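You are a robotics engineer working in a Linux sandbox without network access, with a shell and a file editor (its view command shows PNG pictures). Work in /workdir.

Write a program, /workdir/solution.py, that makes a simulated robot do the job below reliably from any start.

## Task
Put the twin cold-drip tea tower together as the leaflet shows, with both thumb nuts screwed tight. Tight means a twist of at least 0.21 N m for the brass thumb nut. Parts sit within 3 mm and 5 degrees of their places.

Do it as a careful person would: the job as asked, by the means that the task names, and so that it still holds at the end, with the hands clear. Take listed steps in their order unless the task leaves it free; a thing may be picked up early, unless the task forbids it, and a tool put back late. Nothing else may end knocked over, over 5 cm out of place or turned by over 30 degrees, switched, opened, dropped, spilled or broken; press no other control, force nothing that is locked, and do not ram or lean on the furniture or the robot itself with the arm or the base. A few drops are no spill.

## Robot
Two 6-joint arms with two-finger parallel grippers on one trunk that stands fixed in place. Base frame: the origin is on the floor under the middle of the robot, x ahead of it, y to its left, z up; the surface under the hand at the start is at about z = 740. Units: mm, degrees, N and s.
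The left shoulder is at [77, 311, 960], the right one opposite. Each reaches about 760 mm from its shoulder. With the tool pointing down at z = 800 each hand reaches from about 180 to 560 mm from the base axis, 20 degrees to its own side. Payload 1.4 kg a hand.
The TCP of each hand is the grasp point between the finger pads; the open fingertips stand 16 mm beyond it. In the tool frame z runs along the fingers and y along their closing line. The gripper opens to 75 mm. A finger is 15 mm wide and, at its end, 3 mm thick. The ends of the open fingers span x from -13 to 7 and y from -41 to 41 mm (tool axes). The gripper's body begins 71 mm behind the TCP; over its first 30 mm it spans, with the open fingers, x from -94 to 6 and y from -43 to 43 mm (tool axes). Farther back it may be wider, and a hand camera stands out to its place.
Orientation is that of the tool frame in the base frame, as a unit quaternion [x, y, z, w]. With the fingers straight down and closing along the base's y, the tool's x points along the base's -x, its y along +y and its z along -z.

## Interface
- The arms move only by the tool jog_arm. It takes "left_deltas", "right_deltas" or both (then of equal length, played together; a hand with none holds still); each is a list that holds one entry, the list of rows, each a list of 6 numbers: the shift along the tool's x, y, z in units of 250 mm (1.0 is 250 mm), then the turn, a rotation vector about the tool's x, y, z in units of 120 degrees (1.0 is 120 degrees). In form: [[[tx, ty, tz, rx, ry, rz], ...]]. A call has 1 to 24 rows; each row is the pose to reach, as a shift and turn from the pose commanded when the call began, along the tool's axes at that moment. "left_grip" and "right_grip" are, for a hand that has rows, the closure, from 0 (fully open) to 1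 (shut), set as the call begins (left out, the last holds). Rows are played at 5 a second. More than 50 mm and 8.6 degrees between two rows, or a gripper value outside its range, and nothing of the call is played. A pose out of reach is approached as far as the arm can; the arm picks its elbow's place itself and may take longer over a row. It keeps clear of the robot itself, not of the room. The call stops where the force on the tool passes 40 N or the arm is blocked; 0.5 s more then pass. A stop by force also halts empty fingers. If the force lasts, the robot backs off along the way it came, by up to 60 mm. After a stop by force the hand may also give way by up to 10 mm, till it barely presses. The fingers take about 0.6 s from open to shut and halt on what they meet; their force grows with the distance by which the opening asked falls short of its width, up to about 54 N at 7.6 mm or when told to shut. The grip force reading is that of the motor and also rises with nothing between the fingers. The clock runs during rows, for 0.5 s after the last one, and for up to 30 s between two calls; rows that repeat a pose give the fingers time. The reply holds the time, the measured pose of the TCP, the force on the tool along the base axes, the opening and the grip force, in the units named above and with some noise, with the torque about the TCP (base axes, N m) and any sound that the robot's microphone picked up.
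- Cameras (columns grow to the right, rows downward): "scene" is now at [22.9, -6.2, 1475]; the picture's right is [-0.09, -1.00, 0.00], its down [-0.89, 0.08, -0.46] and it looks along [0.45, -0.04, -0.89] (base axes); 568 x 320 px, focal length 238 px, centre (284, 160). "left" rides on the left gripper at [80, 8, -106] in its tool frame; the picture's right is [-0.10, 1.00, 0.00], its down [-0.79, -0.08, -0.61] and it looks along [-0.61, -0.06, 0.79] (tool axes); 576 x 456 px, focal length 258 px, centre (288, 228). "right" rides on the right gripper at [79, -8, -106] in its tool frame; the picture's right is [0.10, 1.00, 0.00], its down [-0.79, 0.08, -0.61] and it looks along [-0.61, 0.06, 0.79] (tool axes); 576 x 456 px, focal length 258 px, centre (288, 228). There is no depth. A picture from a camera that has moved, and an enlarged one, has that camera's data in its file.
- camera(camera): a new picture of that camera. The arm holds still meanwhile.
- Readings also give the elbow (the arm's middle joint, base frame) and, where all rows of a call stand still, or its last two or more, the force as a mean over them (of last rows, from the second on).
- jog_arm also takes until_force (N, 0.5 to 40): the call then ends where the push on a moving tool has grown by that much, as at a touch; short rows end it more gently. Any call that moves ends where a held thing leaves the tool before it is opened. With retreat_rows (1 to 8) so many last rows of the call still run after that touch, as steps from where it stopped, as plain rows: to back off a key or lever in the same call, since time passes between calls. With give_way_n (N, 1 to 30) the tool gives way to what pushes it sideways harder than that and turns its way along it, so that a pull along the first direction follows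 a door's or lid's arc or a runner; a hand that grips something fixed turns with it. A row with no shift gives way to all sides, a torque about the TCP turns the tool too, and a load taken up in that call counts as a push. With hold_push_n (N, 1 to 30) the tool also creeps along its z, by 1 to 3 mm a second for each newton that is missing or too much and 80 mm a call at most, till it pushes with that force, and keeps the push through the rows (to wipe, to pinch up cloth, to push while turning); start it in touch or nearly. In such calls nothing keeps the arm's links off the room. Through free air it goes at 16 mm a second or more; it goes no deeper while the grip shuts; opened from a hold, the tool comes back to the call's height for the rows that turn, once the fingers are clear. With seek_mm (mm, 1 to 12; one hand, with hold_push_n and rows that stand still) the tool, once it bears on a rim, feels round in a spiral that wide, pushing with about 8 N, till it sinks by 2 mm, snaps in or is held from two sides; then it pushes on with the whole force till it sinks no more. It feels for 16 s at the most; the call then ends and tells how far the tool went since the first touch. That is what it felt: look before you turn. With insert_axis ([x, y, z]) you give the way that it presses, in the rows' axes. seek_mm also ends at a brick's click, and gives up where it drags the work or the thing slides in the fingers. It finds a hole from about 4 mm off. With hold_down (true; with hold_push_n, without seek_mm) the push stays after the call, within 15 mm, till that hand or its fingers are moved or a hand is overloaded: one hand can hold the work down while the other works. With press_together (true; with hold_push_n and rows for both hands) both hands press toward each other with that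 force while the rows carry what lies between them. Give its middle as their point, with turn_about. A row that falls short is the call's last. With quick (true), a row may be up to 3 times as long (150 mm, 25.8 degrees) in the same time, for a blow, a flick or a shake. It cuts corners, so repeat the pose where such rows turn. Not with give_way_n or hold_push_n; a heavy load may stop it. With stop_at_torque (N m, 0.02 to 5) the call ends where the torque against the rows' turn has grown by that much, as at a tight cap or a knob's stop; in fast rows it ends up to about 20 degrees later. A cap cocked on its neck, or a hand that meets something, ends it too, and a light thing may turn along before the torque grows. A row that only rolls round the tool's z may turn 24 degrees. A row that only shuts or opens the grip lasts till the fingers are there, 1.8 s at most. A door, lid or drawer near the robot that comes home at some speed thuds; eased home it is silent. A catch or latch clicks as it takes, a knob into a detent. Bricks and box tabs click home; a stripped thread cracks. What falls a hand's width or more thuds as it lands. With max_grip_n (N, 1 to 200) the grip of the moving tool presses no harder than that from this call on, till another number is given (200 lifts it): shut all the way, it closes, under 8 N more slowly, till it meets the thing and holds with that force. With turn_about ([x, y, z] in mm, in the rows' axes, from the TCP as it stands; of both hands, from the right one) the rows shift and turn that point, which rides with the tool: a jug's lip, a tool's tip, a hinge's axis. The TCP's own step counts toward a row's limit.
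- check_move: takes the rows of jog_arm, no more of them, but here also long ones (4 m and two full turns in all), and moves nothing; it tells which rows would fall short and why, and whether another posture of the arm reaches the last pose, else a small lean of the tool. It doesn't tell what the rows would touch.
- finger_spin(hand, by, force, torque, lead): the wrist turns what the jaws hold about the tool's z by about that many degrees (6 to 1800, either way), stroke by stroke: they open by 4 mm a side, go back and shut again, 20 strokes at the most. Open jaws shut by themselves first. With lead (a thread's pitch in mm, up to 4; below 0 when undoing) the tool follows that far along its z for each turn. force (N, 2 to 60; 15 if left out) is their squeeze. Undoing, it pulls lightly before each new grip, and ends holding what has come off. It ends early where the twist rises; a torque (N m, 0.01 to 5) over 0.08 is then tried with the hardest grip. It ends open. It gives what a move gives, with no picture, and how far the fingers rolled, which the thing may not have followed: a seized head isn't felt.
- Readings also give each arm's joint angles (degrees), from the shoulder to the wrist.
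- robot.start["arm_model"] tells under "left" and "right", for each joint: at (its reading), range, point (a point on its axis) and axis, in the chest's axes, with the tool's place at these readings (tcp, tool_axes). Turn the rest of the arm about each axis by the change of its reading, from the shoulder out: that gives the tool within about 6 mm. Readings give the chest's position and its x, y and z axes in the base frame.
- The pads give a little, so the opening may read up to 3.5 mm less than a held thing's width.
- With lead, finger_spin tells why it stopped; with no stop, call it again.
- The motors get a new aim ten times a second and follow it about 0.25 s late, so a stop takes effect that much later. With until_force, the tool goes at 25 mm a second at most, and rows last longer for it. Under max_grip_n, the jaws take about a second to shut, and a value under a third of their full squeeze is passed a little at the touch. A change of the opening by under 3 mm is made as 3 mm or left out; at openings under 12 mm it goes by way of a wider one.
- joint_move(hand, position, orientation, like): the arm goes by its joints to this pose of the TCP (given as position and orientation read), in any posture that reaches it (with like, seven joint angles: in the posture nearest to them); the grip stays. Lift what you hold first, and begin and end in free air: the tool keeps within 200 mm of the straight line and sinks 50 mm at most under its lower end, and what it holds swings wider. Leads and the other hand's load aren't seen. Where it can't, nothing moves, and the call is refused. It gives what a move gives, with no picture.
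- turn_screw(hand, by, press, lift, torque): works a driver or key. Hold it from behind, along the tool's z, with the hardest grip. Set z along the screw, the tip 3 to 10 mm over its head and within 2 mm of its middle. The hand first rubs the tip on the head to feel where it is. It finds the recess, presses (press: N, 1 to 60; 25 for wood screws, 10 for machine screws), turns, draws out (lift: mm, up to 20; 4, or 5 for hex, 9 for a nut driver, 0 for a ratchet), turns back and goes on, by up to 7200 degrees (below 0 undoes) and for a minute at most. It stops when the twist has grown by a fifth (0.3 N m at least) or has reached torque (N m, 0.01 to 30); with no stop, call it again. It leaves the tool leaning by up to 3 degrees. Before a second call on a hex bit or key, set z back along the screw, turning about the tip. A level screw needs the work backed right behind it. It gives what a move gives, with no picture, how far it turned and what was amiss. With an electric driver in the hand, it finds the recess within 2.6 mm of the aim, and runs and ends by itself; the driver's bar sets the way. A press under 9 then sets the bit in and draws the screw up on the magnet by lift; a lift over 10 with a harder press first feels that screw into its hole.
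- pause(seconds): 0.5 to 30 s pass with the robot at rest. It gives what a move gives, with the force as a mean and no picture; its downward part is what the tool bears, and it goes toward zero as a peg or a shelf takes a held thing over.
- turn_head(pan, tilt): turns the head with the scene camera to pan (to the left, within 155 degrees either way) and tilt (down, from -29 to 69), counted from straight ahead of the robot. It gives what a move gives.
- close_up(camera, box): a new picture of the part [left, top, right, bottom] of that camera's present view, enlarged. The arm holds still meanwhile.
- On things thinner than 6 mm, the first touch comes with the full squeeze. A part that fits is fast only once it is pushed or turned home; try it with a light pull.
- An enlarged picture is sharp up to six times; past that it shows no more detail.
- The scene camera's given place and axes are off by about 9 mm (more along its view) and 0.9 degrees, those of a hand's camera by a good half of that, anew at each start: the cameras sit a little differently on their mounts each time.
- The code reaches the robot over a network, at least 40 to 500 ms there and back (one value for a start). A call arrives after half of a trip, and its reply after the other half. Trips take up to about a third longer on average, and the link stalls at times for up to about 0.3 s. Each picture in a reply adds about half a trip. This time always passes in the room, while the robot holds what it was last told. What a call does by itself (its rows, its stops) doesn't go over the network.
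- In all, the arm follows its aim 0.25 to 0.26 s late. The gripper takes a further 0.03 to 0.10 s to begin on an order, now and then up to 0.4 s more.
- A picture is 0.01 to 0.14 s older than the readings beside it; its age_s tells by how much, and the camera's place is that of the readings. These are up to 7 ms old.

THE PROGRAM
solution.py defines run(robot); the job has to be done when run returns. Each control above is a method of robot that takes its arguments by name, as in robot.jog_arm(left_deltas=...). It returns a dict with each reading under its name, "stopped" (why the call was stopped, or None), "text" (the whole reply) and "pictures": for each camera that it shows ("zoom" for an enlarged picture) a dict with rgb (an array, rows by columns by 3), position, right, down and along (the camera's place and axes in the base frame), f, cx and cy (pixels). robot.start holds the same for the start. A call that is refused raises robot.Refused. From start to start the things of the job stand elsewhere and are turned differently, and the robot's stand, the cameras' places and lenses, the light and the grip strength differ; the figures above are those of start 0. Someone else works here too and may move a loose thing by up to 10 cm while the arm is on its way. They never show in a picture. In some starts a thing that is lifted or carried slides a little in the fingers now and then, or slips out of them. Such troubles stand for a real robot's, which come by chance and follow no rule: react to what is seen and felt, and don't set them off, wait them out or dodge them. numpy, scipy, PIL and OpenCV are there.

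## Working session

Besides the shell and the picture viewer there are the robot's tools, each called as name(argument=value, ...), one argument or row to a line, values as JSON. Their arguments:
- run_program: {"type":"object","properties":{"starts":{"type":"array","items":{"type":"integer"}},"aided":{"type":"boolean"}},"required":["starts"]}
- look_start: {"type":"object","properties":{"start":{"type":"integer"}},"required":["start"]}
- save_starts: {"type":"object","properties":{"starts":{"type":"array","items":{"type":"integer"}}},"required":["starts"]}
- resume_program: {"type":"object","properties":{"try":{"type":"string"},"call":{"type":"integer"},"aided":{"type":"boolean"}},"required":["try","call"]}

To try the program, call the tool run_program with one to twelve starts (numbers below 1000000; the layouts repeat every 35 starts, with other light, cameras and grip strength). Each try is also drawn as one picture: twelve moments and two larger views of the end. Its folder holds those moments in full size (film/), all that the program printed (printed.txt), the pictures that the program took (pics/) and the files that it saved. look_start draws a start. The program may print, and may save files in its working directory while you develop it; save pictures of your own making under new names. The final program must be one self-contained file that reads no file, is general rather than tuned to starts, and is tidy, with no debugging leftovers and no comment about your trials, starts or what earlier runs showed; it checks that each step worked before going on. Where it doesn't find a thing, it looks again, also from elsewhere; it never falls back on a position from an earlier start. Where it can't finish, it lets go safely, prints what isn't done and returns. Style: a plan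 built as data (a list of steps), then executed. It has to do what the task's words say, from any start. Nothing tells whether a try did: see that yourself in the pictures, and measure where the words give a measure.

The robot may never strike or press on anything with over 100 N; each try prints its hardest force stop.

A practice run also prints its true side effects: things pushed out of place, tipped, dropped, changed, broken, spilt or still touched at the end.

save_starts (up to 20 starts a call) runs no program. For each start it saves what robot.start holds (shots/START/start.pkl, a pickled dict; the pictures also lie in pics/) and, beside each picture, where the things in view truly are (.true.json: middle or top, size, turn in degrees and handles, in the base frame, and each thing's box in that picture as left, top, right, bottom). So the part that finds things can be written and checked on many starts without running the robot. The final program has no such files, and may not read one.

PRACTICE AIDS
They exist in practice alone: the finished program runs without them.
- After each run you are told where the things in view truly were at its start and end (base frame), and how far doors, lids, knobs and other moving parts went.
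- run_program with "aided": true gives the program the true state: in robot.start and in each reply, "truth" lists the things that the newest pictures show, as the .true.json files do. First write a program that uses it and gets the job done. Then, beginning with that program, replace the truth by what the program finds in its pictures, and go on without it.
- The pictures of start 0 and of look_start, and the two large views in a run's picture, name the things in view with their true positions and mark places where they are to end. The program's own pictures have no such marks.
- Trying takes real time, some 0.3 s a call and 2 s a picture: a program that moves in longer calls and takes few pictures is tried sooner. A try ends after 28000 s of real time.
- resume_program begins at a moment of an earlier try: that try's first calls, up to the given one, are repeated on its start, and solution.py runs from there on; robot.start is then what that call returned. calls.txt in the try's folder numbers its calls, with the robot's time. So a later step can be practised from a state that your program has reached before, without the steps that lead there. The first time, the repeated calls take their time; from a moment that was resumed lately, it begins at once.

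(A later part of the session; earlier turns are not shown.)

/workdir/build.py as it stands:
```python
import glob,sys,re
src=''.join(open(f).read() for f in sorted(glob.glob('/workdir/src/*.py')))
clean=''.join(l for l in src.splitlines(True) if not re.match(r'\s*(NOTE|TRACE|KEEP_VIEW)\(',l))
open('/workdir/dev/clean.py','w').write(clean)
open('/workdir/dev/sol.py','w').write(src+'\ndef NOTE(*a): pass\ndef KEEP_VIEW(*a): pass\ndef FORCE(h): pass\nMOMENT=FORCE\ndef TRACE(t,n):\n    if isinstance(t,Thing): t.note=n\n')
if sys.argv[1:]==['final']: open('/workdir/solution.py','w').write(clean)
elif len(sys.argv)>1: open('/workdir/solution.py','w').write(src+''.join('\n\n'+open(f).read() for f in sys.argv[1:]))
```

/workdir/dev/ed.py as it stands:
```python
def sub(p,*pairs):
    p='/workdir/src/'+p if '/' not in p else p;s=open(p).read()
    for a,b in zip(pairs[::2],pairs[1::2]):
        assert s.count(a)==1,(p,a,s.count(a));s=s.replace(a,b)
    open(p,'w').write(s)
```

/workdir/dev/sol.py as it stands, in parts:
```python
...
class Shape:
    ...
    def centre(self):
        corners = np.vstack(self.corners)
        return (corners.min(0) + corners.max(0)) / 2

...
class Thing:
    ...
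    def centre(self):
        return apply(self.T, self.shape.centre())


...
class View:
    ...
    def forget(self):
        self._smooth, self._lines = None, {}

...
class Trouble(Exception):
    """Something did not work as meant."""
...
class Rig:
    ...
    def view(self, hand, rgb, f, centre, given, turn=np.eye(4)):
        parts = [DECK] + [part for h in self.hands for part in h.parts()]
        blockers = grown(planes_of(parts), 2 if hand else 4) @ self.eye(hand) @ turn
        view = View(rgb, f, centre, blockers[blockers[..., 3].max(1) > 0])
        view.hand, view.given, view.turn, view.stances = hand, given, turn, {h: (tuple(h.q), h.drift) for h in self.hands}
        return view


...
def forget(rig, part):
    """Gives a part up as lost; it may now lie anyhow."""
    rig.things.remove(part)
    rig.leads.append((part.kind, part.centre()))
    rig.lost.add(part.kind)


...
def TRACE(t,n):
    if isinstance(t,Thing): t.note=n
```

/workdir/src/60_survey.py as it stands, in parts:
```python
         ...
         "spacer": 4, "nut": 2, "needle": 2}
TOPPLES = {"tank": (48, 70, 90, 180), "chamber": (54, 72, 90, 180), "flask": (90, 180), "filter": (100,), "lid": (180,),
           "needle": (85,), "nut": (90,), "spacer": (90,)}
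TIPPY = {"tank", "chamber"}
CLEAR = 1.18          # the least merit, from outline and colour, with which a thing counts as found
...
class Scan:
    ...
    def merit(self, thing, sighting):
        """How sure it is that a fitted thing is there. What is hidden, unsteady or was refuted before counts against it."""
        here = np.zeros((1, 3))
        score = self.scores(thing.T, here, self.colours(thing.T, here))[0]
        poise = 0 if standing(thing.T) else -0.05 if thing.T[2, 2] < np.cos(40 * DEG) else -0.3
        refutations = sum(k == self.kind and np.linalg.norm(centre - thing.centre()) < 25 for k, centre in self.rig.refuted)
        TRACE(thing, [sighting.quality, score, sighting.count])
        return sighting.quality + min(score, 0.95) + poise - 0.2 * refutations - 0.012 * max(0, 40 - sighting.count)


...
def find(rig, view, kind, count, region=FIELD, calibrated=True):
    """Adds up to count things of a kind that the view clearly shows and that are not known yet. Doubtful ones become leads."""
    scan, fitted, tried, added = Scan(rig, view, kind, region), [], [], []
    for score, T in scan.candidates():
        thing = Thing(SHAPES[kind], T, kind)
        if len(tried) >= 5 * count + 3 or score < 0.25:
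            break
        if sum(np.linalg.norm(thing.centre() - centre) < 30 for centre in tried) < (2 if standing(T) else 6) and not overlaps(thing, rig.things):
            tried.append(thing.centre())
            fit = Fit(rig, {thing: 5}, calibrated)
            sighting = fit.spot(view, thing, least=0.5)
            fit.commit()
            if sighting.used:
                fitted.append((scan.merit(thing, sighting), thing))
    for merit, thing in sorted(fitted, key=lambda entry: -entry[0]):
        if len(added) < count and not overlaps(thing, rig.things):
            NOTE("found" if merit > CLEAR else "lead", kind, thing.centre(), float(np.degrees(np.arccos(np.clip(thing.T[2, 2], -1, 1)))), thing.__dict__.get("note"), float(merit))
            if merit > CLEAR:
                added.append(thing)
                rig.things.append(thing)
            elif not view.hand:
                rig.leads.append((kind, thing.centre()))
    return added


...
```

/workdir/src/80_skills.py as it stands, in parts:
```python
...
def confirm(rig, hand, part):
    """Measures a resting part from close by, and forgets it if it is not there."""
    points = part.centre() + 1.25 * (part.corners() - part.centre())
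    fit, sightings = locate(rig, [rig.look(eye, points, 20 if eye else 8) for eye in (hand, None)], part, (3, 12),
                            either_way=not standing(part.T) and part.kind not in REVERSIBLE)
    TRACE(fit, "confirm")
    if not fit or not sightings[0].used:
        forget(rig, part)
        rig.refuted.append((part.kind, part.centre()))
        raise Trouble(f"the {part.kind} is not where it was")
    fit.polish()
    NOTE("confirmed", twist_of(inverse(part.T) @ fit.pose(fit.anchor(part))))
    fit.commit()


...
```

```bash
cd /workdir; cat src/30_fitting.py; cat dev/harness.py; cat /tmp/p.py; cat dev/t_map.py; cat dev/brief.sh
```

```text
# ---------------------------------------------------------------------------- fitting outlines to pictures

class View:
    """A picture with its lens, and the solids of the robot that hide things in it."""

    def __init__(self, rgb, f, centre, blockers=np.zeros((0, FACES, 4))):
        self.rgb, self.f, self.centre, self.blockers = rgb, f, np.array(centre) - 0.5, blockers
        self.size = np.array(rgb.shape[1::-1])
        self.forget()
        self.grain = max(0.35, np.median(np.linalg.norm(np.diff(self.smooth()[::3], axis=1), axis=2)))

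    def forget(self):
        self._smooth, self._lines = None, {}

    def smooth(self):
        if self._smooth is None:
            self._smooth = cv2.GaussianBlur(self.rgb.astype(np.float32), (0, 0), 0.6)
        return self._smooth

    def line_field(self, blur):
        """Direction of the edge at each pixel as a doubled angle, with a length that tends to 1 on clear edges."""
        if 0 not in self._lines:
            image = cv2.GaussianBlur(self.smooth(), (0, 0), 0.6)
            gx, gy = (cv2.Sobel(image, -1, *d, scale=1 / 8) for d in ((1, 0), (0, 1)))
            xx, yy, xy = (np.einsum("ijk,ijk->ij", a, b) for a, b in ((gx, gx), (gy, gy), (gx, gy)))
            self._lines[0] = np.dstack([xx - yy, 2 * xy]) / (xx + yy + np.float32(1.2 * self.grain) ** 2)[..., None]
        if blur not in self._lines:
            self._lines[blur] = cv2.GaussianBlur(self._lines[0], (0, 0), blur) * np.float32(np.hypot(1, blur / 1.5))
        return self._lines[blur]

    def project(self, local):
        return local[..., :2] / np.maximum(local[..., 2:], 1) * self.f + self.centre

    def inside(self, pixels, border=3):
        return ((pixels >= border) & (pixels <= self.size - 1 - border)).all(-1)

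    def visible(self, camera, local, solids):
        """Which points, given in the camera's frame, are in the picture with nothing before them."""
        keep = self.inside(self.project(local)) & (local[:, 2] > 18)
        keep[keep] = ~hidden(local[keep], np.zeros(3), np.vstack([solids @ camera, self.blockers]))
        return keep

    def outline(self, camera, shape, T, others, spacing=5):
        """The visible points of a shape's edges, their normals in the picture, their edge numbers, and pixels per mm."""
        relative = inverse(camera) @ T
        scale = self.f / np.linalg.norm(apply(relative, shape.centre()))
        points, tangents, edges = shape.contour(inverse(relative)[:3, 3], spacing / scale)
        local = apply(relative, points)
        along = self.project(apply(relative, points + 0.1 * tangents)) - self.project(local)
        keep = self.visible(camera, local, np.vstack([grown(shape.planes_at(T), -shape.see_through), grown(others, -0.6)]))
        keep &= np.linalg.norm(along, axis=1) * np.abs(local[:, 2]) > 0.015 * self.f
        return points[keep], unit(along[keep])[:, ::-1] * (1, -1), edges[keep], scale

    def covered(self):
        """Which pixels show the robot."""
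        grid = np.stack(np.meshgrid(*(np.arange(3, n, 6) for n in self.size)), -1)
        rays = np.dstack([(grid - self.centre) / self.f, np.ones(grid.shape[:2])])
        coarse = hidden(2000 * rays.reshape(-1, 3), np.zeros(3), self.blockers).reshape(grid.shape[:2])
        return cv2.resize(coarse.astype(np.uint8), tuple(self.size), interpolation=cv2.INTER_NEAREST) > 0

    def tints(self):
        """Logarithms of red and of blue over green at each pixel."""
        logs = np.log(self.smooth() + 4)
        return logs[..., ::2] - logs[..., 1:2]

    def pick(self, image, pixels):
        """Values of an image of the picture's size at the pixels."""
        x = np.clip(pixels[..., 0] + 0.5, 0, self.size[0] - 1).astype(np.int32)
        y = np.clip(pixels[..., 1] + 0.5, 0, self.size[1] - 1).astype(np.int32)
        return np.take(image.reshape(-1, *image.shape[2:]), y * self.size[0] + x, axis=0)

    def match(self, pixels, normals, blur=0):
        """How well edges run through the pixels; the last axes are samples and coordinates."""
        doubled = np.c_[normals[:, 0] ** 2 - normals[:, 1] ** 2, 2 * normals[:, 0] * normals[:, 1]].astype(np.float32)
        found = self.pick(self.line_field(blur), pixels)
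        return found.reshape(*found.shape[:-2], -1) @ doubled.ravel() / len(normals)

    def edge_offsets(self, pixels, normals, reach):
        """Distance along each normal to the nearest clear edge, and how clear that edge is (0 to 1)."""
        steps = np.arange(-np.ceil(reach) - 1.5, np.ceil(reach) + 1.6, 0.5)
        along = np.c_[-normals[:, 1], normals[:, 0]]
        grid = pixels[:, None] + steps[:, None] * normals[:, None]
        colours = sum(cv2.remap(self.smooth(), (grid + k * along[:, None]).astype(np.float32), None,
                                cv2.INTER_LINEAR, borderMode=cv2.BORDER_REPLICATE) for k in (-2, -1, 0, 1, 2)) / 5
        slope = np.linalg.norm(colours[:, 3:] - colours[:, :-3], axis=2) / 1.5
        slope = (slope[:, 1:] + slope[:, :-1]) / 2
        steps = steps[2:-2]
        left, middle, right = slope[:, :-2], slope[:, 1:-1], slope[:, 2:]
        clear = middle ** 2 / (middle ** 2 + (2 * self.grain) ** 2)
        merit = np.where((middle >= left) & (middle > right),
                         clear * middle ** 0.3 * np.exp(-0.5 * (steps[1:-1] / (0.6 * reach)) ** 2), 0)
        best = np.arange(len(pixels)), merit.argmax(1)
        bend = np.minimum(left[best] - 2 * middle[best] + right[best], -1e-6)
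        offsets = steps[1:-1][best[1]] + np.clip(0.25 * (left[best] - right[best]) / bend, -0.25, 0.25)
        return offsets, np.where(merit[best] > 0, clear[best], 0)


class Node:
    """A pose: its parent's, then a fixed step, then a twist made of the unknowns in columns."""

    def __init__(self, parent, step, columns=None, basis=None):
        self.parent, self.step, self.columns, self.basis = parent, step, columns, basis


def under(parent, node):
    """The same chain of steps and unknowns, hung from another node."""
    return parent if node is None else Node(under(parent, node.parent), node.step, node.columns, node.basis)


class Sighting:
    """One shape in one picture, and what its edges say about the pose between them."""

    def __init__(self, view, camera, node, shape, others, slack):
        self.view, self.camera, self.node, self.shape, self.others, self.slack = view, camera, node, shape, others, slack
        self.points, self.quality, self.count, self.used = None, 0.0, 0, False


class Adjustment:
    """Least-squares estimate of linked poses from outlines in pictures. All unknowns have unit priors."""

    def __init__(self):
        self.x, self.sightings, self.cache = np.zeros(0), [], {}
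        self.random = np.random.default_rng(0)

    def unknowns(self, count):
        self.x, self.cache = np.r_[self.x, np.zeros(count)], {}
        return np.arange(len(self.x) - count, len(self.x))

    def node(self, step, basis=None, parent=None):
        return Node(parent, step, None if basis is None else self.unknowns(basis.shape[1]), basis)

    def evaluate(self, node):
        """The node's pose, and the derivative of its twist about the base origin by the unknowns."""
        if node is None:
            return np.eye(4), np.zeros((6, len(self.x)))
        if node not in self.cache:
            T, slope = self.evaluate(node.parent)
            T = T @ node.step
            if node.basis is not None:
                before, T, slope = T[:3, :3], T @ nudge(node.basis @ self.x[node.columns]), slope.copy()
                turns = (before + T[:3, :3]) / 2 @ node.basis[3:]
                slope[:, node.columns] += np.vstack([before @ node.basis[:3] + skew(T[:3, 3]) @ turns, turns])
            self.cache[node] = T, slope
        return self.cache[node]

    def pose(self, node):
        return self.evaluate(node)[0]

    def relative_slope(self, s):
        return self.evaluate(s.node)[1] - self.evaluate(s.camera)[1]

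    def project(self, s):
        """Pixels of the sighting's points and their derivatives by a twist about the base origin."""
        camera, world = self.pose(s.camera), apply(self.pose(s.node), s.points)
        local = apply(inverse(camera), world)
        depth = np.maximum(local[:, 2:], 1)
        by_point = np.stack([camera[:3, k] - camera[:3, 2] * local[:, k:k + 1] / depth for k in (0, 1)], 1)
        by_point *= (s.view.f / depth)[..., None]
        return s.view.project(local), np.concatenate([by_point, np.cross(world[:, None], by_point)], 2)

    def sample(self, s):
        s.points, s.normals, s.edges, s.scale = s.view.outline(self.pose(s.camera), s.shape, self.pose(s.node), s.others)
        s.count = len(s.points)
        return s.count >= 12

    def measure(self, s, reach):
        s.used = self.sample(s)
        s.quality = 0.0
        if s.used:
            pixels = self.project(s)[0]
            offsets, s.clear = s.view.edge_offsets(pixels, s.normals, reach)
            s.targets = pixels + offsets[:, None] * s.normals
            s.tolerance = np.hypot(0.35 * reach, s.slack * s.scale)
            s.quality = np.mean(s.clear * np.exp(-0.5 * offsets ** 2 / (0.8 ** 2 + (2 * s.slack * s.scale) ** 2)))

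    def normal_equations(self):
        matrix, vector = np.eye(len(self.x)), -self.x
        for s in self.sightings:
            if s.used:
                pixels, slopes = self.project(s)
                misses, rows = ((s.targets - pixels) * s.normals).sum(1), np.einsum("ij,ijk->ik", s.normals, slopes)
                trust = s.clear ** 2 / (1 + (misses / s.tolerance) ** 2) ** 2
                shared = (0.2 ** 2 + (s.slack * s.scale) ** 2) * np.bincount(s.edges, trust)[s.edges]
                weighted = rows.T * (trust / (0.4 ** 2 + shared))
                relative = self.relative_slope(s)
                matrix += relative.T @ (weighted @ rows) @ relative
                vector = vector + relative.T @ (weighted @ misses)
        return matrix, vector

    def solve(self, rounds=2):
        for _ in range(rounds):
            self.x, self.cache = self.x + np.linalg.solve(*self.normal_equations()), {}

    def covariance(self):
        return np.linalg.inv(self.normal_equations()[0])

    def doubt(self, node, point=(0, 0, 0), against=None):
        """Standard deviation in mm of a point on the node along its worst direction."""
        T, slope = self.evaluate(node)
        slope = slope - self.evaluate(against)[1]
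        rows = slope[:3] - skew(apply(T, point)) @ slope[3:]
        return np.sqrt(np.linalg.eigvalsh(rows @ self.covariance() @ rows.T)[-1])

    def search(self, s, again=True):
        """Estimates, within what is not yet known, at which the outline meets the edges best."""
        before = self.x
        if not self.sample(s):
            return [before]
        covariance, relative = self.covariance(), self.relative_slope(s)
        pick = slice(None, None, max(1, s.count // 120))
        pixels, slopes = (a[pick] for a in self.project(s))
        flat = slopes.reshape(-1, 6)
        metric = np.linalg.cholesky(flat.T @ flat / len(pixels) + 1e-9 * np.eye(6)).T @ relative
        variances, axes = np.linalg.eigh(metric @ covariance @ metric.T)
        sigmas = np.sqrt(np.maximum(variances, 1e-9))
        if sigmas[-1] < 0.6:
            return [before]
        modes = covariance @ metric.T @ axes / sigmas
        shifts = (flat @ relative @ modes).astype(np.float32)
        trials = self.random.normal(size=(int(np.clip(40 * sigmas[-1] * sigmas[-2], 150, 2500)), 6)) * 1.3
        trials[0] = 0
        for blur in [b for b in (5, 2.5, 1.2) if b < 0.5 * sigmas[-1]] + [0, 0, 0]:
            places = pixels.astype(np.float32) + (trials.astype(np.float32) @ shifts.T).reshape(len(trials), -1, 2)
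            trials = trials[np.argsort(0.004 * (trials ** 2).sum(1) - s.view.match(places, s.normals[pick], blur))]
            peaks = trials[distinct(trials * sigmas, 2 + blur, 6)]
            best, scatter = np.vstack([trials[:6], peaks]), np.minimum(0.7, max(0.5, 0.6 * blur) / sigmas)
            trials = np.vstack([best, np.repeat(best, 25, 0) + self.random.normal(size=(25 * len(best), 6)) * scatter])
        if again and np.linalg.norm(peaks[0] * sigmas) > 12:
            self.x, self.cache = before + modes @ peaks[0], {}
            return self.search(s, False)[:2] + [before]
        peaks = np.vstack([peaks[:2], np.zeros(6)])
        return [before + modes @ peak for peak in peaks[distinct(peaks * sigmas, 1.5, 3)]]

    def see(self, view, camera, node, shape, others, slack=0.15, least=0.3):
        """Adds a sighting and updates the estimate; takes it back if the outline is not in the picture."""
        s = Sighting(view, camera, node, shape, others, slack)
        before, known, outcomes = self.x, self.normal_equations()[0], []
        starts = self.search(s)
        self.sightings.append(s)
        for start in starts:
            self.x, self.cache = start, {}
            for reach in (3, 2):
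                self.measure(s, reach)
                self.solve()
            self.measure(s, 2)
            outcomes.append((s.quality - 0.003 * (self.x - before) @ known @ (self.x - before), self.x))
        self.x, self.cache = max(outcomes, key=lambda outcome: outcome[0])[1], {}
        self.measure(s, 2)
        if s.quality < least:
            self.sightings.pop()
            s.used, self.x, self.cache = False, before, {}
        return s

    def polish(self, rounds=1):
        for _ in range(rounds):
            for s in self.sightings:
                self.measure(s, 2)
                s.view.forget()
            self.solve()
import pickle,time,os,builtins,sys,traceback,glob,resource
sys.path[:0]=['/workdir/dev','/workdir']
import viz
np.set_printoptions(precision=2,suppress=True,linewidth=200)
_f=open('out.txt','w');T0=time.time();cv2.setNumThreads(1)
def print(*a): builtins.print(*a,file=_f,flush=True)
class Spy:
    def __init__(s,robot): s.r=robot;s.start=robot.start;s.Refused=robot.Refused;s.log=[('start',{},s.strip(robot.start))];s.n=0;s.t=robot.start.get('t',0);s.seen=[];s.tf=open('truth.txt','w');s.truths(robot.start);s.last=robot.start
    def strip(s,r):
        d=dict(r); d['pictures']={k:{a:b for a,b in v.items() if a!='rgb'} for k,v in r.get('pictures',{}).items()}; return d
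    def truths(s,r):
        for t in r.get('truth') or []:
            if not any(o['name']==t['name'] and o['centre']==t['centre'] for o in s.seen[-60:]):
                s.seen.append(t);builtins.print('#%d'%s.n,t['name'],t['centre'],t.get('yaw'),t.get('tilt'),file=s.tf,flush=True)
    def __getattr__(s,name):
        def f(**kw):
            s.n+=1;r=getattr(s.r,name)(**kw);s.log.append((name,{k:np.float32(v) if k.endswith('deltas') else v for k,v in kw.items()},s.strip(r)));s.t=r.get('t',s.t);s.truths(r)
            if 'left_moment' in r: s.last=r
            if r.get('stopped'): print('   STOP',s.n,name,r['stopped'])
            extra=r.get('text','');extra=extra[extra.find('head pan'):].split('\n')[1:] if name=='jog_arm' else []
            if extra: print('   TEXT',s.n,extra)
            return r
        return f
    def save(s): pickle.dump(s.log,open('log.pkl','wb'))
    def stamp(s): return '[#%d t%.0f real%.0f cpu%.0f %dMB]'%(s.n,s.t,time.time()-T0,time.process_time(),resource.getrusage(resource.RUSAGE_SELF).ru_maxrss/1024)
HAND_STATE='q bias aim drift width in_step trunk offsets flex eye_error grip origin'.split()
RIG_STATE='head_lens head_error lost refuted leads caddy_load'.split()
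def checkpoint(rig,tag,**extra):
    spy=rig.robot;idx=lambda t:rig.things.index(t) if t in rig.things else None
    st=dict(start=spy.start,t=spy.t,n=spy.n,base=idx(rig.base),extra=extra,**{k:getattr(rig,k) for k in RIG_STATE},
        things=[{k:v for k,v in t.__dict__.items() if k!='shape'} for t in rig.things],hands=[dict({k:getattr(h,k) for k in HAND_STATE},held=idx(h.held)) for h in rig.hands])
    pickle.dump(st,open('ck_%04d.pkl'%spy.n,'wb'));print('CK',tag,spy.stamp())
def restore(spy,path):
    st=pickle.load(open(path,'rb'));spy.start=st['start'];spy.n=st['n'];rig=Rig(spy)
    for k in RIG_STATE:
        if k in st: setattr(rig,k,st[k])
    maps=sorted(glob.glob(os.path.dirname(path)+'/v/*_map.pkl'));maps=[m for m in maps if int(os.path.basename(m)[:4])<=st['n']]
    for m in maps[:1]+maps[-1:]:
        d=pickle.load(open(m,'rb'))[0];v=View(np.ascontiguousarray(cv2.imdecode(d['jpg'],1)[:,:,::-1]),d['f'],d['centre']+.5,d['blockers']);v.turn=d['turn'];rig.map=TableMap(rig,v)
        os.makedirs('v',exist_ok=True);open('v/'+os.path.basename(m),'wb').write(open(m,'rb').read())
    for d in st['things']:
        t=Thing(SHAPES[d['kind']],d['T'],d['kind']);t.__dict__.update(d);rig.things.append(t)
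    rig.base=rig.things[st['base']]
    for h,d in zip(rig.hands,st['hands']): h.__dict__.update(d);h.held=None if d['held'] is None else rig.things[d['held']]
    return rig,st['extra']
SPY=[None]
def begin(robot):
    spy=SPY[0]=Spy(robot)
    if robot.start.get('t',0.5)==0 and robot.start.get('pictures'): return Rig(spy),{}
    return restore(spy,open('/workdir/dev/resume.txt').read().strip())
def fmt(a):
    if isinstance(a,np.ndarray) and a.shape==(6,): a=a/[1,1,1,DEG,DEG,DEG]
    if isinstance(a,(list,tuple,np.ndarray)) and len(a) and not isinstance(a[0],str): return str(np.round(np.array(a,float),2).tolist()).replace(', ',' ').replace('.0 ',' ').replace('.0]',']')
    return '%.2f'%a if isinstance(a,float) else str(a)
def NOTE(*a): print('  #%d'%SPY[0].n,*map(fmt,a))
def FORCE(h): return SPY[0].last[h.name+'_contact_force']
def MOMENT(h): return SPY[0].last[h.name+'_moment']
def packed(rig,v,eye,things): return dict(jpg=cv2.imencode('.jpg',v.rgb[:,:,::-1],[1,97,cv2.IMWRITE_JPEG_SAMPLING_FACTOR,cv2.IMWRITE_JPEG_SAMPLING_FACTOR_444])[1],f=v.f,centre=v.centre,blockers=v.blockers,hand=v.hand and v.hand.name,eye=eye,things=things,given=v.given,turn=v.turn,stances=[v.stances[h] for h in rig.hands])
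def KEEP_VIEW(rig,v,name):
    os.makedirs('v',exist_ok=True);n='v/%04d_%s'%(SPY[0].n,name)
    pickle.dump([packed(rig,v,rig.eye(v.hand)@v.turn,[(t.kind,t.T,False) for t in rig.things])],open(n+'.pkl','wb'))
    I=np.ascontiguousarray((255*(v.rgb/255.)**.8).astype(np.uint8));cam=rig.eye(v.hand)@v.turn
    for t in rig.things:
        P=v.outline(cam,t.shape,t.T,np.zeros((0,FACES,4)),7)[0]
        for p in v.project(apply(inverse(cam)@t.T,P)): cv2.circle(I,(int(p[0]*16),int(p[1]*16)),12,(255,0,255),-1,cv2.LINE_AA,4)
    cv2.imwrite(n+'.jpg',I[:,:,::-1])
def TRACE(fit,name):
    if fit is None: return
    if isinstance(fit,Thing): fit.note=name;return
    views=list(dict.fromkeys(s.view for s in fit.tried))
    NOTE(name,' | '.join(' '.join('%s:%.2f/%d'%(s.kind[:2],s.quality,s.count) for s in fit.tried if s.view is v) for v in views))
    os.makedirs('v',exist_ok=True)
    pickle.dump([packed(fit.rig,v,fit.pose(fit.camera(v)),[(t.kind,fit.pose(fit.place(t,v)) if t in fit.anchors else t.T,t in fit.anchors) for t in fit.rig.things]) for v in views],open('v/%04d_%s.pkl'%(SPY[0].n,name),'wb'))
    viz.sheet([viz.overlay(fit,[s for s in fit.tried if s.view is v],1) for v in views[(name=='calibration'):]],'v/%04d_%s.jpg'%(SPY[0].n,name),1800)
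_spot=Fit.spot
def spot(self,view,thing,**k):
    s=_spot(self,view,thing,**k);s.kind=thing.kind;self.__dict__.setdefault('tried',[]).append(s);return s
Fit.spot=spot
_st=Fit.spot_tower
def spot_tower(self,view,*a,**k):
    s=_st(self,view,*a,**k);s.kind='TW';self.__dict__.setdefault('tried',[]).append(s);return s
Fit.spot_tower=spot_tower
_gather=gather
def gather(rig,view,*a,**k):
    _gather(rig,view,*a,**k);KEEP_VIEW(rig,view,'search' if view.hand else 'map')
def run(robot):
    rig,extra=begin(robot);spy=rig.robot
    try:
        for k in range(extra.get('step',0),LAST):
            print('STEP',k,PLAN[k])
            if not carry_out(rig,PLAN[k]):
                print('GAVE UP');free_hands(rig,PLAN[k]);break
            checkpoint(rig,'done %d'%k,step=k+1)
        else: print('FINISHED')
        for h in rig.hands: rig.travel(h,PARKED)
        KEEP_VIEW(rig,rig.look(None,tower_corners(rig),10),'end')
    except Exception: print(traceback.format_exc())
    finally: spy.save();print('END',spy.stamp())
LAST=len(PLAN)
import sys;sys.path[:0]=['/workdir/dev']
from off import *
talk()
for run in('runs/028_start108','runs/028_start107'):
    rig=rig_of(sorted(glob.glob(run+'/ck_*'))[0]);print(run)
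    for f in sorted(glob.glob(run+'/v/*search.pkl')):
        v=views_of(rig,f)[0];print(f[-15:]);keep=list(rig.things);gather(rig,v);rig.things=keep
from off import *
import resource
talk()
for run in sys.argv[1:]:
    ck=sorted(glob.glob(run+'/ck_*'))[0];rig=rig_of(ck);rig.things=[rig.base];rig.caddy_load=CADDY_PLACES;rig.lost=set()
    v=views_of(rig,sorted(glob.glob(run+'/v/*_map.pkl'))[0])[0];t0=time.time()
    print(run);gather(rig,v);print(lacking(rig),'%.0fs'%(time.time()-t0),resource.getrusage(0).ru_maxrss//1024,'MB')
for d in "$@"; do echo "== $d"; grep -vE '^  #' $d/out.txt | grep -v '^STEP' | awk '/^CK/{l=$0;next}{if(l)print l;l="";print}' | cut -c1-200; done
```

```bash
cd /workdir; export OPENBLAS_NUM_THREADS=1; python3 build.py; cat dev/off.py; time python3 /tmp/p.py 2>&1 | cut -c1-150 | head -120
```

```text
# offline rig from a checkpoint, and views from stored pickles
import os,sys,pickle,time,glob;sys.path[:0]=['/workdir/dev','/workdir']
import sol
from sol import *
np.set_printoptions(precision=1,suppress=True,linewidth=170)
def rig_of(path):
    st=pickle.load(open(path,'rb'))
    class R: start=st['start']
    rig=Rig(R)
    for k in 'head_lens head_error lost refuted leads caddy_load'.split():
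        if k in st: setattr(rig,k,st[k])
    maps=sorted(glob.glob(os.path.dirname(path)+'/v/*_map.pkl'));maps=[m for m in maps if int(os.path.basename(m)[:4])<=st['n']]
    for m in maps[:1]+maps[1:][-1:]: rig.map=TableMap(rig,views_of(rig,m)[0])
    for d in st['things']:
        t=Thing(SHAPES[d['kind']],d['T'],d['kind']);t.__dict__.update(d);rig.things.append(t)
    rig.base=rig.things[st['base']]
    for h,d in zip(rig.hands,st['hands']): h.__dict__.update(d);h.held=None if d['held'] is None else rig.things[d['held']]
    return rig
def views_of(rig,path):
    out=[]
    for d in pickle.load(open(path,'rb')):
        v=View(np.ascontiguousarray(cv2.imdecode(d['jpg'],1)[:,:,::-1]),d['f'],d['centre']+.5,d['blockers'])
        v.hand=next((h for h in rig.hands if h.name==d['hand']),None);v.given,v.turn,v.stances=d['given'],d['turn'],dict(zip(rig.hands,d['stances']));v.things=d['things']
        for h in rig.hands: h.q,h.drift=np.array(v.stances[h][0]),v.stances[h][1]
        out.append(v)
    return out
def fmt(a):
    if isinstance(a,(list,tuple,np.ndarray)) and len(a) and not isinstance(a[0],str): return str(np.round(np.array(a,float),2).tolist()).replace(', ',' ').replace('.0 ',' ').replace('.0]',']')
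    return '%.2f'%a if isinstance(a,float) else str(a)
def talk(): sol.NOTE=lambda *a:print('  ',*map(fmt,a))
runs/028_start108
0069_search.pkl
   found lid [249.59 171.69 749.75] 175.64 [0.52 0.91 33] 1.29
   lead filter [195.31 89.1 752.76] 95.31 [0.66 0.4 58] 1.01
0073_search.pkl
   lead lid [339.72 186.27 771.82] 5.68 [0.55 0.62 28] 1.02
0075_search.pkl
   lead filter [238.65 -169.52 752.99] 98.38 [0.52 0.45 13] 0.59
0078_search.pkl
0081_search.pkl
   lead lid [181.4 -427.98 749.57] 0.19 [0.74 0.3 86] 1.04
   lead lid [181.65 -426.8 750.01] 169.21 [0.74 0.34 72] 1.02
0084_search.pkl
0088_search.pkl
   lead lid [296.57 -145.82 771.03] 165.24 [0.52 0.64 27] 0.96
   lead filter [569.42 -182.85 773.3] 0.12 [0.52 0.32 26] 0.67
   lead filter [579.68 -130.66 773.31] 0.02 [0.52 0.28 17] 0.52
0090_search.pkl
0094_search.pkl
   lead filter [290.77 41.61 753.17] 98.93 [0.69 0.13 18] 0.51
0096_search.pkl
0099_search.pkl
0103_search.pkl
0108_search.pkl
0113_search.pkl
0117_search.pkl
runs/028_start107
0066_search.pkl
0071_search.pkl
0074_search.pkl
0077_search.pkl
0081_search.pkl
   found lid [192.36 -343.01 750.09] 164.31 [0.89 1.23 23] 1.58
0084_search.pkl
0087_search.pkl
0091_search.pkl
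   found lid [334.8 -66.12 770.92] 6.16 [0.52 0.72 49] 1.24
0093_search.pkl
   lead lid [280.13 209.8 750.61] 172.09 [0.61 0.48 31] 0.94
0096_search.pkl
0099_search.pkl
0103_search.pkl
0105_search.pkl
   lead lid [411.05 407.17 758.32] 175.85 [0.51 0.49 45] 0.95
0109_search.pkl
0114_search.pkl
   found lid [457.05 445.6 827.25] 169.74 [0.53 0.77 38] 1.22
real	0m36.102s
user	0m34.619s
sys	0m0.610s
```

```bash
cd /workdir; grep -iE "lid|filter" runs/028_start108/truth.txt | head; echo; grep -iE "lid|filter" runs/028_start107/truth.txt | head; cat tr.py | head -30; cat dev/t_survey.py; cat dev/t_plan.py
```

```text
#0 steel filter [191.0, -216.0, 774.0] -122.0 0
#0 walnut lid [181.0, -424.0, 749.0] 169.0 0
#0 steel filter [282.0, -472.0, 774.0] -101.0 0

#0 steel filter [202.0, -215.0, 774.0] -171.0 0
#0 walnut lid [192.0, -341.0, 749.0] 24.0 0
#0 steel filter [306.0, -470.0, 774.0] 9.0 0
import json,glob,pickle
def truth(s):
    out=[]
    for c in('scene','right','left'):
        for t in json.load(open(f'/workdir/shots/{s}/pics/000_{c}.true.json'))['things']:
            if not any(o['name']==t['name'] and o['centre']==t['centre'] for o in out): out.append(t)
    return out
if __name__=='__main__':
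  for s in range(35):
    T=truth(s); st=pickle.load(open(f'/workdir/shots/{s}/start.pkl','rb'))
    print('---',s,len(T),st['chest position'],st['head pan, tilt'],st['left_position'],st['right_position'])
    d={}
    for t in T: d.setdefault(t['name'],[]).append(t)
    print('  '+' | '.join(n.split()[-1]+' '+' '.join('(%d,%d,%d;%d%s)'%(*t['centre'],t['yaw'],(' TILT%d'%t['tilt'] if t['tilt'] else '')) for t in L) for n,L in d.items() if 'spacer' not in n))
from off import *
import re
from tr import truth
for run in sorted(sys.argv[1:]):
    s=int(run.split('start')[1]);txt=open(run+'/out.txt').read();cks=sorted(glob.glob(run+'/ck_*'))
    if not cks: print(run,txt[-300:]);continue
    rig=rig_of(cks[0]);T=truth(s%35);tb=[t for t in T if 'base' in t['name']][0]
    bad=[]
    for t in T:
        k=t['name'].split()[-1];d=min([np.linalg.norm(np.array(t['centre'])-u.centre()) for u in rig.things if u.kind==k]+[999])
        if d>14: bad.append((k,int(d)))
    weak=[l.strip() for l in txt.splitlines() if re.search(r' (lead|found) ',l) and (m:=re.search(r'\[(\S+) (\S+) \d+\]$',l)) and float(m[1])+min(.9,float(m[2]))<1.33]
    print(s,s%35,lacking(rig),bad,'searches',txt.count('searching'),re.findall(r'CK done 0 (.*)',txt),[l for l in txt.splitlines() if l.startswith('survey')])
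    for w in weak: print('      ',w)
import sys,pickle,time;sys.path[:0]=['/workdir/dev','/workdir']
from sol import *
from tr import truth
np.set_printoptions(precision=1,suppress=True,linewidth=170)
def world(s):
    st=pickle.load(open(f'/workdir/shots/{s}/start.pkl','rb'))
    class R: start=st
    rig=Rig(R);out=[]
    for t in truth(s):
        k=t['name'].split()[-1]
        if k=='needle': continue
        if t['tilt']==0 or k=='shelf': out.append(Thing(SHAPES[k],shift(*t['centre'][:2],t['centre'][2]-t['size'][2]/2)@spin(2,t['yaw']*DEG),k))
    sp=[t for t in out if t.kind=='spacer'];C=pose(sp[0].T[:3,:3],np.mean([t.T[:3,3] for t in sp],0)-8*UP)
    out+=[Thing(SHAPES['caddy'],C,'caddy')]+[Thing(SHAPES[k],C@shift(*p),k) for k,*p in CADDY_PLACES if k!='spacer']
    rig.things=out;rig.base=b=[t for t in out if t.kind=='base'][0];b.seat=np.eye(4);b.T=b.T@spin(2,np.pi*(b.T[0,0]>0))
    old=[Thing(t.shape,t.T) for t in out]
    rig.bare=lambda p:clearance((p*(1,1,0)+(TABLE+15)*UP).reshape(-1,1,3),np.zeros(1),old,60).reshape(p.shape[:-1])
    for h in rig.hands: h.q=h.aim=PARKED
    return rig
def pitch(T): return np.degrees(np.arctan2(np.hypot(*T[:2,2]),-T[2,2]))*np.sign(-T[2,0])
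if __name__=='__main__':
  for s in map(int,sys.argv[1:]):
    rig=world(s);o=[];t0=time.time()
    for st in PLAN[1:]:
        seat=shift(st.x,0,st.z);T=rig.base.T@seat
        if st.action is screw_tight:
            n=built(rig,'nut',st);n.seat=seat;n.T=T
            try: h,tools,w=plan_stroke(rig,n,NUT_OPENING);o.append('S:%s%d/%d'%(h.name[0],pitch(tools[0]),5*len(tools)-5))
            except Trouble: o.append('S:XXXX')
            continue
        c=[t for t in rig.loose() if t.kind==st.kind];keep=None
        if not c: c=[Thing(SHAPES[st.kind],shift(380,-380 if st.kind!='shelf' else 300,740 if st.kind!='shelf' else 752)@spin(2,np.pi/2),st.kind)];keep=rig.things;rig.things=rig.tower()+c
        p=c[0];w=st.kind[:2]
        try:
            for _ in range(3):
                p,g=plan_transfer(rig,c,T,st.entry-st.z+18);c=[p]
                w+=':%s%d%s/%.0f'%(g.hand.name[0],round(pitch(g.place)),'@%d'%round(abs(g.place[0,3]),-1) if st.kind=='shelf' else '',g.ease);p.T=g.target
                if g.target is T: break
        except Trouble: w+=':XXXX'
        o.append(w);p.T=T;p.seat=seat
        if keep: rig.things=keep+[p]
    print(s,rig.base.T[:2,3].astype(int),round(heading(rig.base.T)/DEG),' '.join(o),'%.0fs'%(time.time()-t0),flush=True)
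```

```bash
cd /workdir; for r in runs/028_*; do awk '/searching/{f=1} f&&/found|lead/' $r/out.txt | head -5 | cut -c1-150; done; grep -h -E "found|lead" runs/027_*/out.txt | awk '{print}' | cut -c1-130 | grep -vE "base|leaflet|caddy|rack" | tail -20; grep -h confirm runs/027_*/out.txt | grep -v confirmed | awk '{print $3}' | sort | tr '\n' ' '
```

```text
  #71 found tank [346.32 -351.38 768.85] 90.44 [0.75 0.72 226]
  #77 found shelf [186.43 314.64 759.54] 0.80 [0.95 1.36 206]
  #84 lead lid [224.87 364.99 749.48] 0.18 [0.55 0.34 29]
  #88 lead filter [572.32 -187.08 773.31] 0.23 [0.5 0.43 32]
  #64 found chamber [363.79 -411.7 763.9] 90.37 [0.59 0.83 203]
  #69 found filter [313.59 -436.75 773.29] 0.89 1.51
  #69 found flask [210.16 -413.06 779.55] 0.46 1.60
  #69 found flask [246.67 53.53 779.51] 0.07 1.51
  #101 found spacer [460.31 262.47 790.02] 0.28 1.74
  #122 found spacer [469.88 202.72 790.03] 0.30 1.71
  #321 found chamber [194.23 -135.36 768.34] 55.64 1.22
  #65 found shelf [228.87 264.63 760.14] 0.99 1.89
  #65 found shelf [318.56 272.4 760.15] 0.55 1.77
  #65 found tank [643.16 -367.66 787.9] 0.59 1.51
  #65 found tank [317.09 -358.85 769.08] 92.34 1.27
  #65 found chamber [487.64 -513.58 775.62] 0.23 1.57
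  #65 found chamber [660.46 -459.92 775.55] 0.13 1.54
  #65 found lid [266.09 -445.31 749.48] 0.02 1.87
  #65 found lid [244.72 -355.28 749.52] 0.03 1.80
  #65 found filter [260.92 -206.62 773.29] 0.24 1.65
  #65 found filter [357.37 -234.25 773.29] 1.34 1.57
  #65 found flask [369.85 -526.13 779.53] 0.15 1.52
  #65 found flask [245.82 -72 779.55] 0.25 1.39
  #226 found shelf [315.82 269.78 759.65] 0.55 1.88
  #415 found filter [260.07 -275.81 773.28] 0.85 1.51
ch:0.77/295 ch:0.80/296 ch:0.81/301 ch:0.84/301 fi:0.83/202 fi:0.86/198 fi:0.93/166 fl:0.60/160 fl:0.72/198 fl:0.77/196 fl:0.79/176 fl:0.83/154 fl:0.83/206 fl:0.84/203 fl:0.85/205 fl:0.87/164 fl:0.93/172 li:0.87/130 li:0.88/117 li:0.89/125 li:0.90/137 li:0.92/130 li:0.92/130 li:0.93/128 nu:0.92/138 nu:0.96/140 sh:0.93/158 sh:0.94/124 sh:0.95/128 sh:0.97/139 sh:0.97/98 sh:0.98/108 sp:0.44/105 sp:0.55/72 sp:0.64/69 sp:0.80/152 sp:0.83/151 sp:0.86/154 sp:0.87/149 sp:0.88/155 sp:0.89/149 sp:0.89/150 sp:0.91/164 sp:0.93/149 sp:0.95/111 ta:0.49/271 ta:0.57/288 
```

```bash
cd /workdir; python3 - <<'E'
import sys;sys.path[:0]=['dev']
from ed import sub
sub('60_survey.py','''"filter": (100,), "lid": (180,),
           "needle": (85,), "nut": (90,), "spacer": (90,)}
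TIPPY = {"tank", "chamber"}''','''"filter": (100,),
           "needle": (85,), "nut": (90,), "spacer": (90,)}
TIPPY, GLASS = {"tank", "chamber"}, {"tank", "chamber", "flask"}''',
'''        TRACE(thing, [sighting.quality, score, sighting.count])
        return sighting.quality + min(score, 0.95) + poise - 0.2 * refutations''','''        sharpness = 2 * (sighting.quality - 0.66) if self.view.hand and self.kind not in GLASS else 0
        TRACE(thing, [sighting.quality, score, sighting.count])
        return sighting.quality + min(score, 0.95) + sharpness + poise - 0.2 * refutations''',
'''            elif not view.hand:
''','''            elif not view.hand and all(k != kind or np.linalg.norm(place - thing.centre()) > 25 for k, place in rig.leads):
''')
sub('80_skills.py','''        forget(rig, part)
        raise Trouble(f"the fingers missed''','''        forget(rig, part)
        rig.refuted.append((part.kind, part.centre()))
        raise Trouble(f"the fingers missed''')
E
grep -E "^CK|^STEP|:" runs/027_start70/out.txt | grep -vE "^  #" | cut -c1-150; grep -A75 "STEP 15" runs/027_start70/out.txt | cut -c1-150
```

```text
STEP 0 survey: table
CK done 0 [#65 t158 real161 cpu31 684MB]
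STEP 1 fit part: spacer at -112 mm along, 22 mm up
CK done 1 [#104 t270 real309 cpu43 684MB]
STEP 2 fit part: spacer at 112 mm along, 22 mm up
CK done 2 [#139 t351 real410 cpu52 684MB]
STEP 3 fit part: flask at -45 mm along, 17 mm up
CK done 3 [#168 t418 real492 cpu61 684MB]
STEP 4 fit part: flask at 45 mm along, 17 mm up
CK done 4 [#204 t497 real595 cpu70 684MB]
STEP 5 fit part: shelf at 0 mm along, 122 mm up
   STOP 216 jog_arm stopped in row 5 (left hand): the held thing left the tool; the commanded pose is now the measured one
   TEXT 216 ['stopped in row 5 (left hand): the held thing left the tool; the commanded pose is now the measured one']
fit part: shelf at 0 mm along, 122 mm up: stopped in row 5 (left hand): the held thing left the tool; the commanded pose is now the measured one
CK done 5 [#283 t685 real811 cpu86 684MB]
STEP 6 fit part: chamber at -45 mm along, 114 mm up
CK done 6 [#315 t755 real890 cpu93 684MB]
STEP 7 fit part: chamber at 45 mm along, 114 mm up
CK done 7 [#348 t825 real995 cpu100 684MB]
STEP 8 fit part: filter at -45 mm along, 139 mm up
CK done 8 [#395 t917 real1179 cpu113 684MB]
STEP 9 fit part: filter at 45 mm along, 139 mm up
fit part: filter at 45 mm along, 139 mm up: the fingers missed the filter
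CK done 9 [#458 t1054 real1407 cpu131 684MB]
STEP 10 fit part: spacer at -112 mm along, 134 mm up
CK done 10 [#493 t1137 real1565 cpu141 684MB]
STEP 11 fit part: spacer at 112 mm along, 134 mm up
CK done 11 [#524 t1203 real1676 cpu151 684MB]
STEP 12 fit part: shelf at 0 mm along, 234 mm up
fit part: shelf at 0 mm along, 234 mm up: a move is out of the left arm's reach
CK done 12 [#612 t1407 real2082 cpu169 684MB]
STEP 13 fit part: nut at -112 mm along, 254 mm up
CK done 13 [#670 t1534 real2378 cpu179 684MB]
STEP 14 fit part: nut at 112 mm along, 254 mm up
CK done 14 [#712 t1621 real2563 cpu190 684MB]
STEP 15 screw tight: nut at -112 mm along, 246 mm up
   STOP 815 jog_arm stopped in row 4 (right hand): the torque grew by the amount asked; the commanded pose is now the measured one
   TEXT 815 ['stopped in row 4 (right hand): the torque grew by the amount asked; the commanded pose is now the measured one']
   STOP 820 jog_arm stopped in row 4 (right hand): the torque grew by the amount asked; the commanded pose is now the measured one
   TEXT 820 ['stopped in row 4 (right hand): the torque grew by the amount asked; the commanded pose is now the measured one']
CK done 15 [#825 t2017 real3681 cpu198 684MB]
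STEP 16 screw tight: nut at 112 mm along, 246 mm up
   STOP 947 jog_arm stopped in row 4 (left hand): the torque grew by the amount asked; the commanded pose is now the measured one
   TEXT 947 ['stopped in row 4 (left hand): the torque grew by the amount asked; the commanded pose is now the measured one']
   STOP 952 jog_arm stopped in row 4 (left hand): the torque grew by the amount asked; the commanded pose is now the measured one
   TEXT 952 ['stopped in row 4 (left hand): the torque grew by the amount asked; the commanded pose is now the measured one']
CK done 16 [#957 t2476 real4459 cpu212 684MB]
STEP 17 fit part: tank at -45 mm along, 226 mm up
CK done 17 [#992 t2551 real4542 cpu220 684MB]
STEP 18 fit part: tank at 45 mm along, 226 mm up
CK done 18 [#1023 t2613 real4640 cpu229 684MB]
STEP 19 fit part: lid at -45 mm along, 311 mm up
CK done 19 [#1071 t2710 real4796 cpu241 684MB]
STEP 20 fit part: lid at 45 mm along, 311 mm up
fit part: lid at 45 mm along, 311 mm up: the right arm fell short
fit part: lid at 45 mm along, 311 mm up: the right arm fell short
fit part: lid at 45 mm along, 311 mm up: the left arm fell short
fit part: lid at 45 mm along, 311 mm up: the right arm fell short
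fit part: lid at 45 mm along, 311 mm up: the right arm fell short
fit part: lid at 45 mm along, 311 mm up: jog_arm was refused: row 1 steps farther than a row can; nothing moved
fit part: lid at 45 mm along, 311 mm up: the right arm fell short
fit part: lid at 45 mm along, 311 mm up: jog_arm was refused: row 1 steps farther than a row can; nothing moved
STEP 15 screw tight: nut at -112 mm along, 246 mm up
  #712 stroke plan right 110 50.00
  #716    locate nut 3 [0.84] [123]
  #716    locate nut 12 [0.85] [123]
  #716 gauge TW:0.89/286 nu:0.84/123
  #718    locate nut 3 [0.9] [121]
  #718    locate nut 12 [0.9] [121]
  #718 gauge TW:0.87/267 nu:0.90/121
  #718 nut height 8.12 1
  #720 stroke 12 False [0.05 -0.02 0.08] [-5.9 -7.9 -1.1] 29.50 -110.07
  #724 stroke 12 False [0.04 -0.03 0.07] [-6.2 -9.6 -2.6] 28.70 -110.34
  #728 stroke 12 False [0.17 -0.03 0.13] [-9.8 -12.5 -2.4] 29.60 -110.22
  #731    locate nut 3 [0.88] [121]
  #731    locate nut 12 [0.88] [121]
  #731 gauge TW:0.86/266 nu:0.88/121
  #731 nut height 6.99 0
  #733 stroke 12 False [0.04 0.03 0.11] [-1.9 -4.4 -1.1] 29.50 -109.71
  #737 stroke 12 False [0.13 -0.03 0.12] [-9.2 -11.7 -7.4] 28.70 -109.99
  #741 stroke 12 False [0.01 -0.03 0.07] [-7.5 -9.3 -6.1] 29.40 -109.82
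  #744    locate nut 3 [0.89] [120]
  #744    locate nut 12 [0.89] [120]
  #744 gauge TW:0.86/272 nu:0.89/120
  #744 nut height 5.82 0
  #746 stroke 12 False [0.1 -0.01 0.07] [-4.6 -8.1 -5.7] 29.50 -109.46
  #750 stroke 12 False [0.03 -0.03 0.08] [-7.4 -9 -5.3] 28.80 -109.50
  #754 stroke 12 False [0.19 0.03 0.13] [-10 -14.4 -6.9] 29.50 -109.75
  #757    locate nut 3 [0.9] [120]
  #757    locate nut 12 [0.9] [120]
  #757 gauge TW:0.87/277 nu:0.90/120
  #757 nut height 4.62 0
  #759 stroke 12 False [0.1 -0.02 0.03] [-5.6 -7.5 -4.1] 29.40 -109.65
  #763 stroke 12 False [0.11 -0.02 0.1] [-9.8 -12.8 -6.8] 28.90 -109.53
  #767 stroke 12 False [0.04 -0.02 0.09] [-5.4 -7.4 -5.2] 29.50 -109.70
  #770    locate nut 3 [0.89] [120]
  #770    locate nut 12 [0.88] [120]
  #770 gauge TW:0.87/277 nu:0.89/120
  #770 nut height 3.41 0
  #772 stroke 12 False [0.08 -0.06 0.1] [-7.3 -11.7 -6.4] 29.40 -109.80
  #776 stroke 12 False [0.09 -0.09 0.03] [-8.7 -10.1 -7] 28.90 -109.97
  #780 stroke 12 False [-0.02 0 0.04] [-0.6 -3 -1.5] 29.50 -109.47
  #783    locate nut 3 [0.89] [120]
  #783    locate nut 12 [0.89] [120]
  #783 gauge TW:0.87/282 nu:0.89/120
  #783 nut height 2.35 0
  #785 stroke 12 False [0.04 -0.06 0.03] [-1.4 -4.5 -2.5] 29.50 -109.53
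  #789 stroke 12 False [0.02 0.01 0.06] [-5.4 -8.5 -5.1] 28.80 -109.92
  #793 stroke 12 False [0.1 0.03 0.09] [-7.8 -11.4 -6.1] 29.60 -110.04
  #796    locate nut 3 [0.87] [115]
  #796    locate nut 12 [0.88] [115]
  #796 gauge TW:0.89/288 nu:0.87/115
  #796 nut height 1.04 0
  #798 stroke 12 False [0.13 -0.05 0.13] [-9.5 -11.9 -8.1] 29.30 -109.67
  #801    locate nut 3 [0.86] [114]
  #801    locate nut 12 [0.86] [114]
  #801 gauge TW:0.90/292 nu:0.86/114
  #801 nut height 0.70 0
  #803 stroke 12 False [0.13 -0.04 0.06] [-5.2 -7 -3.7] 28.90 -109.50
  #807 stroke 12 False [0.15 -0.03 0.09] [-8.7 -9.8 -5.4] 29.10 -109.21
  #811 stroke 12 False [-0.2 0.19 0.05] [7.7 5.4 2.6] 29.30 -109.60
   STOP 815 jog_arm stopped in row 4 (right hand): the torque grew by the amount asked; the commanded pose is now the measured one
   TEXT 815 ['stopped in row 4 (right hand): the torque grew by the amount asked; the commanded pose is now the measured one']
  #815 stroke 200 True [0.01 0.12 0.11] [-1.4 0.1 -0.4] 28.50 -1.19
   STOP 820 jog_arm stopped in row 4 (right hand): the torque grew by the amount asked; the commanded pose is now the measured one
   TEXT 820 ['stopped in row 4 (right hand): the torque grew by the amount asked; the commanded pose is now the measured one']
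  #820 stroke 200 True [0.1 0 -0.03] [-3.3 -0.6 -2.5] 28.40 -1.46
  #824    locate nut 3 [0.84] [114]
  #824    locate nut 12 [0.83] [114]
  #824 gauge TW:0.90/299 nu:0.84/114
  #824 nut end 0.57 [True, True]
CK done 15 [#825 t2017 real3681 cpu198 684MB]
STEP 16 screw tight: nut at 112 mm along, 246 mm up
  #825 stroke plan left 110 50.00
  #830    locate nut 3 [0.9] [123]
  #830    locate nut 12 [0.9] [123]
  #830 gauge TW:0.85/547 nu:0.90/123
  #832    locate nut 3 [0.92] [122]
```

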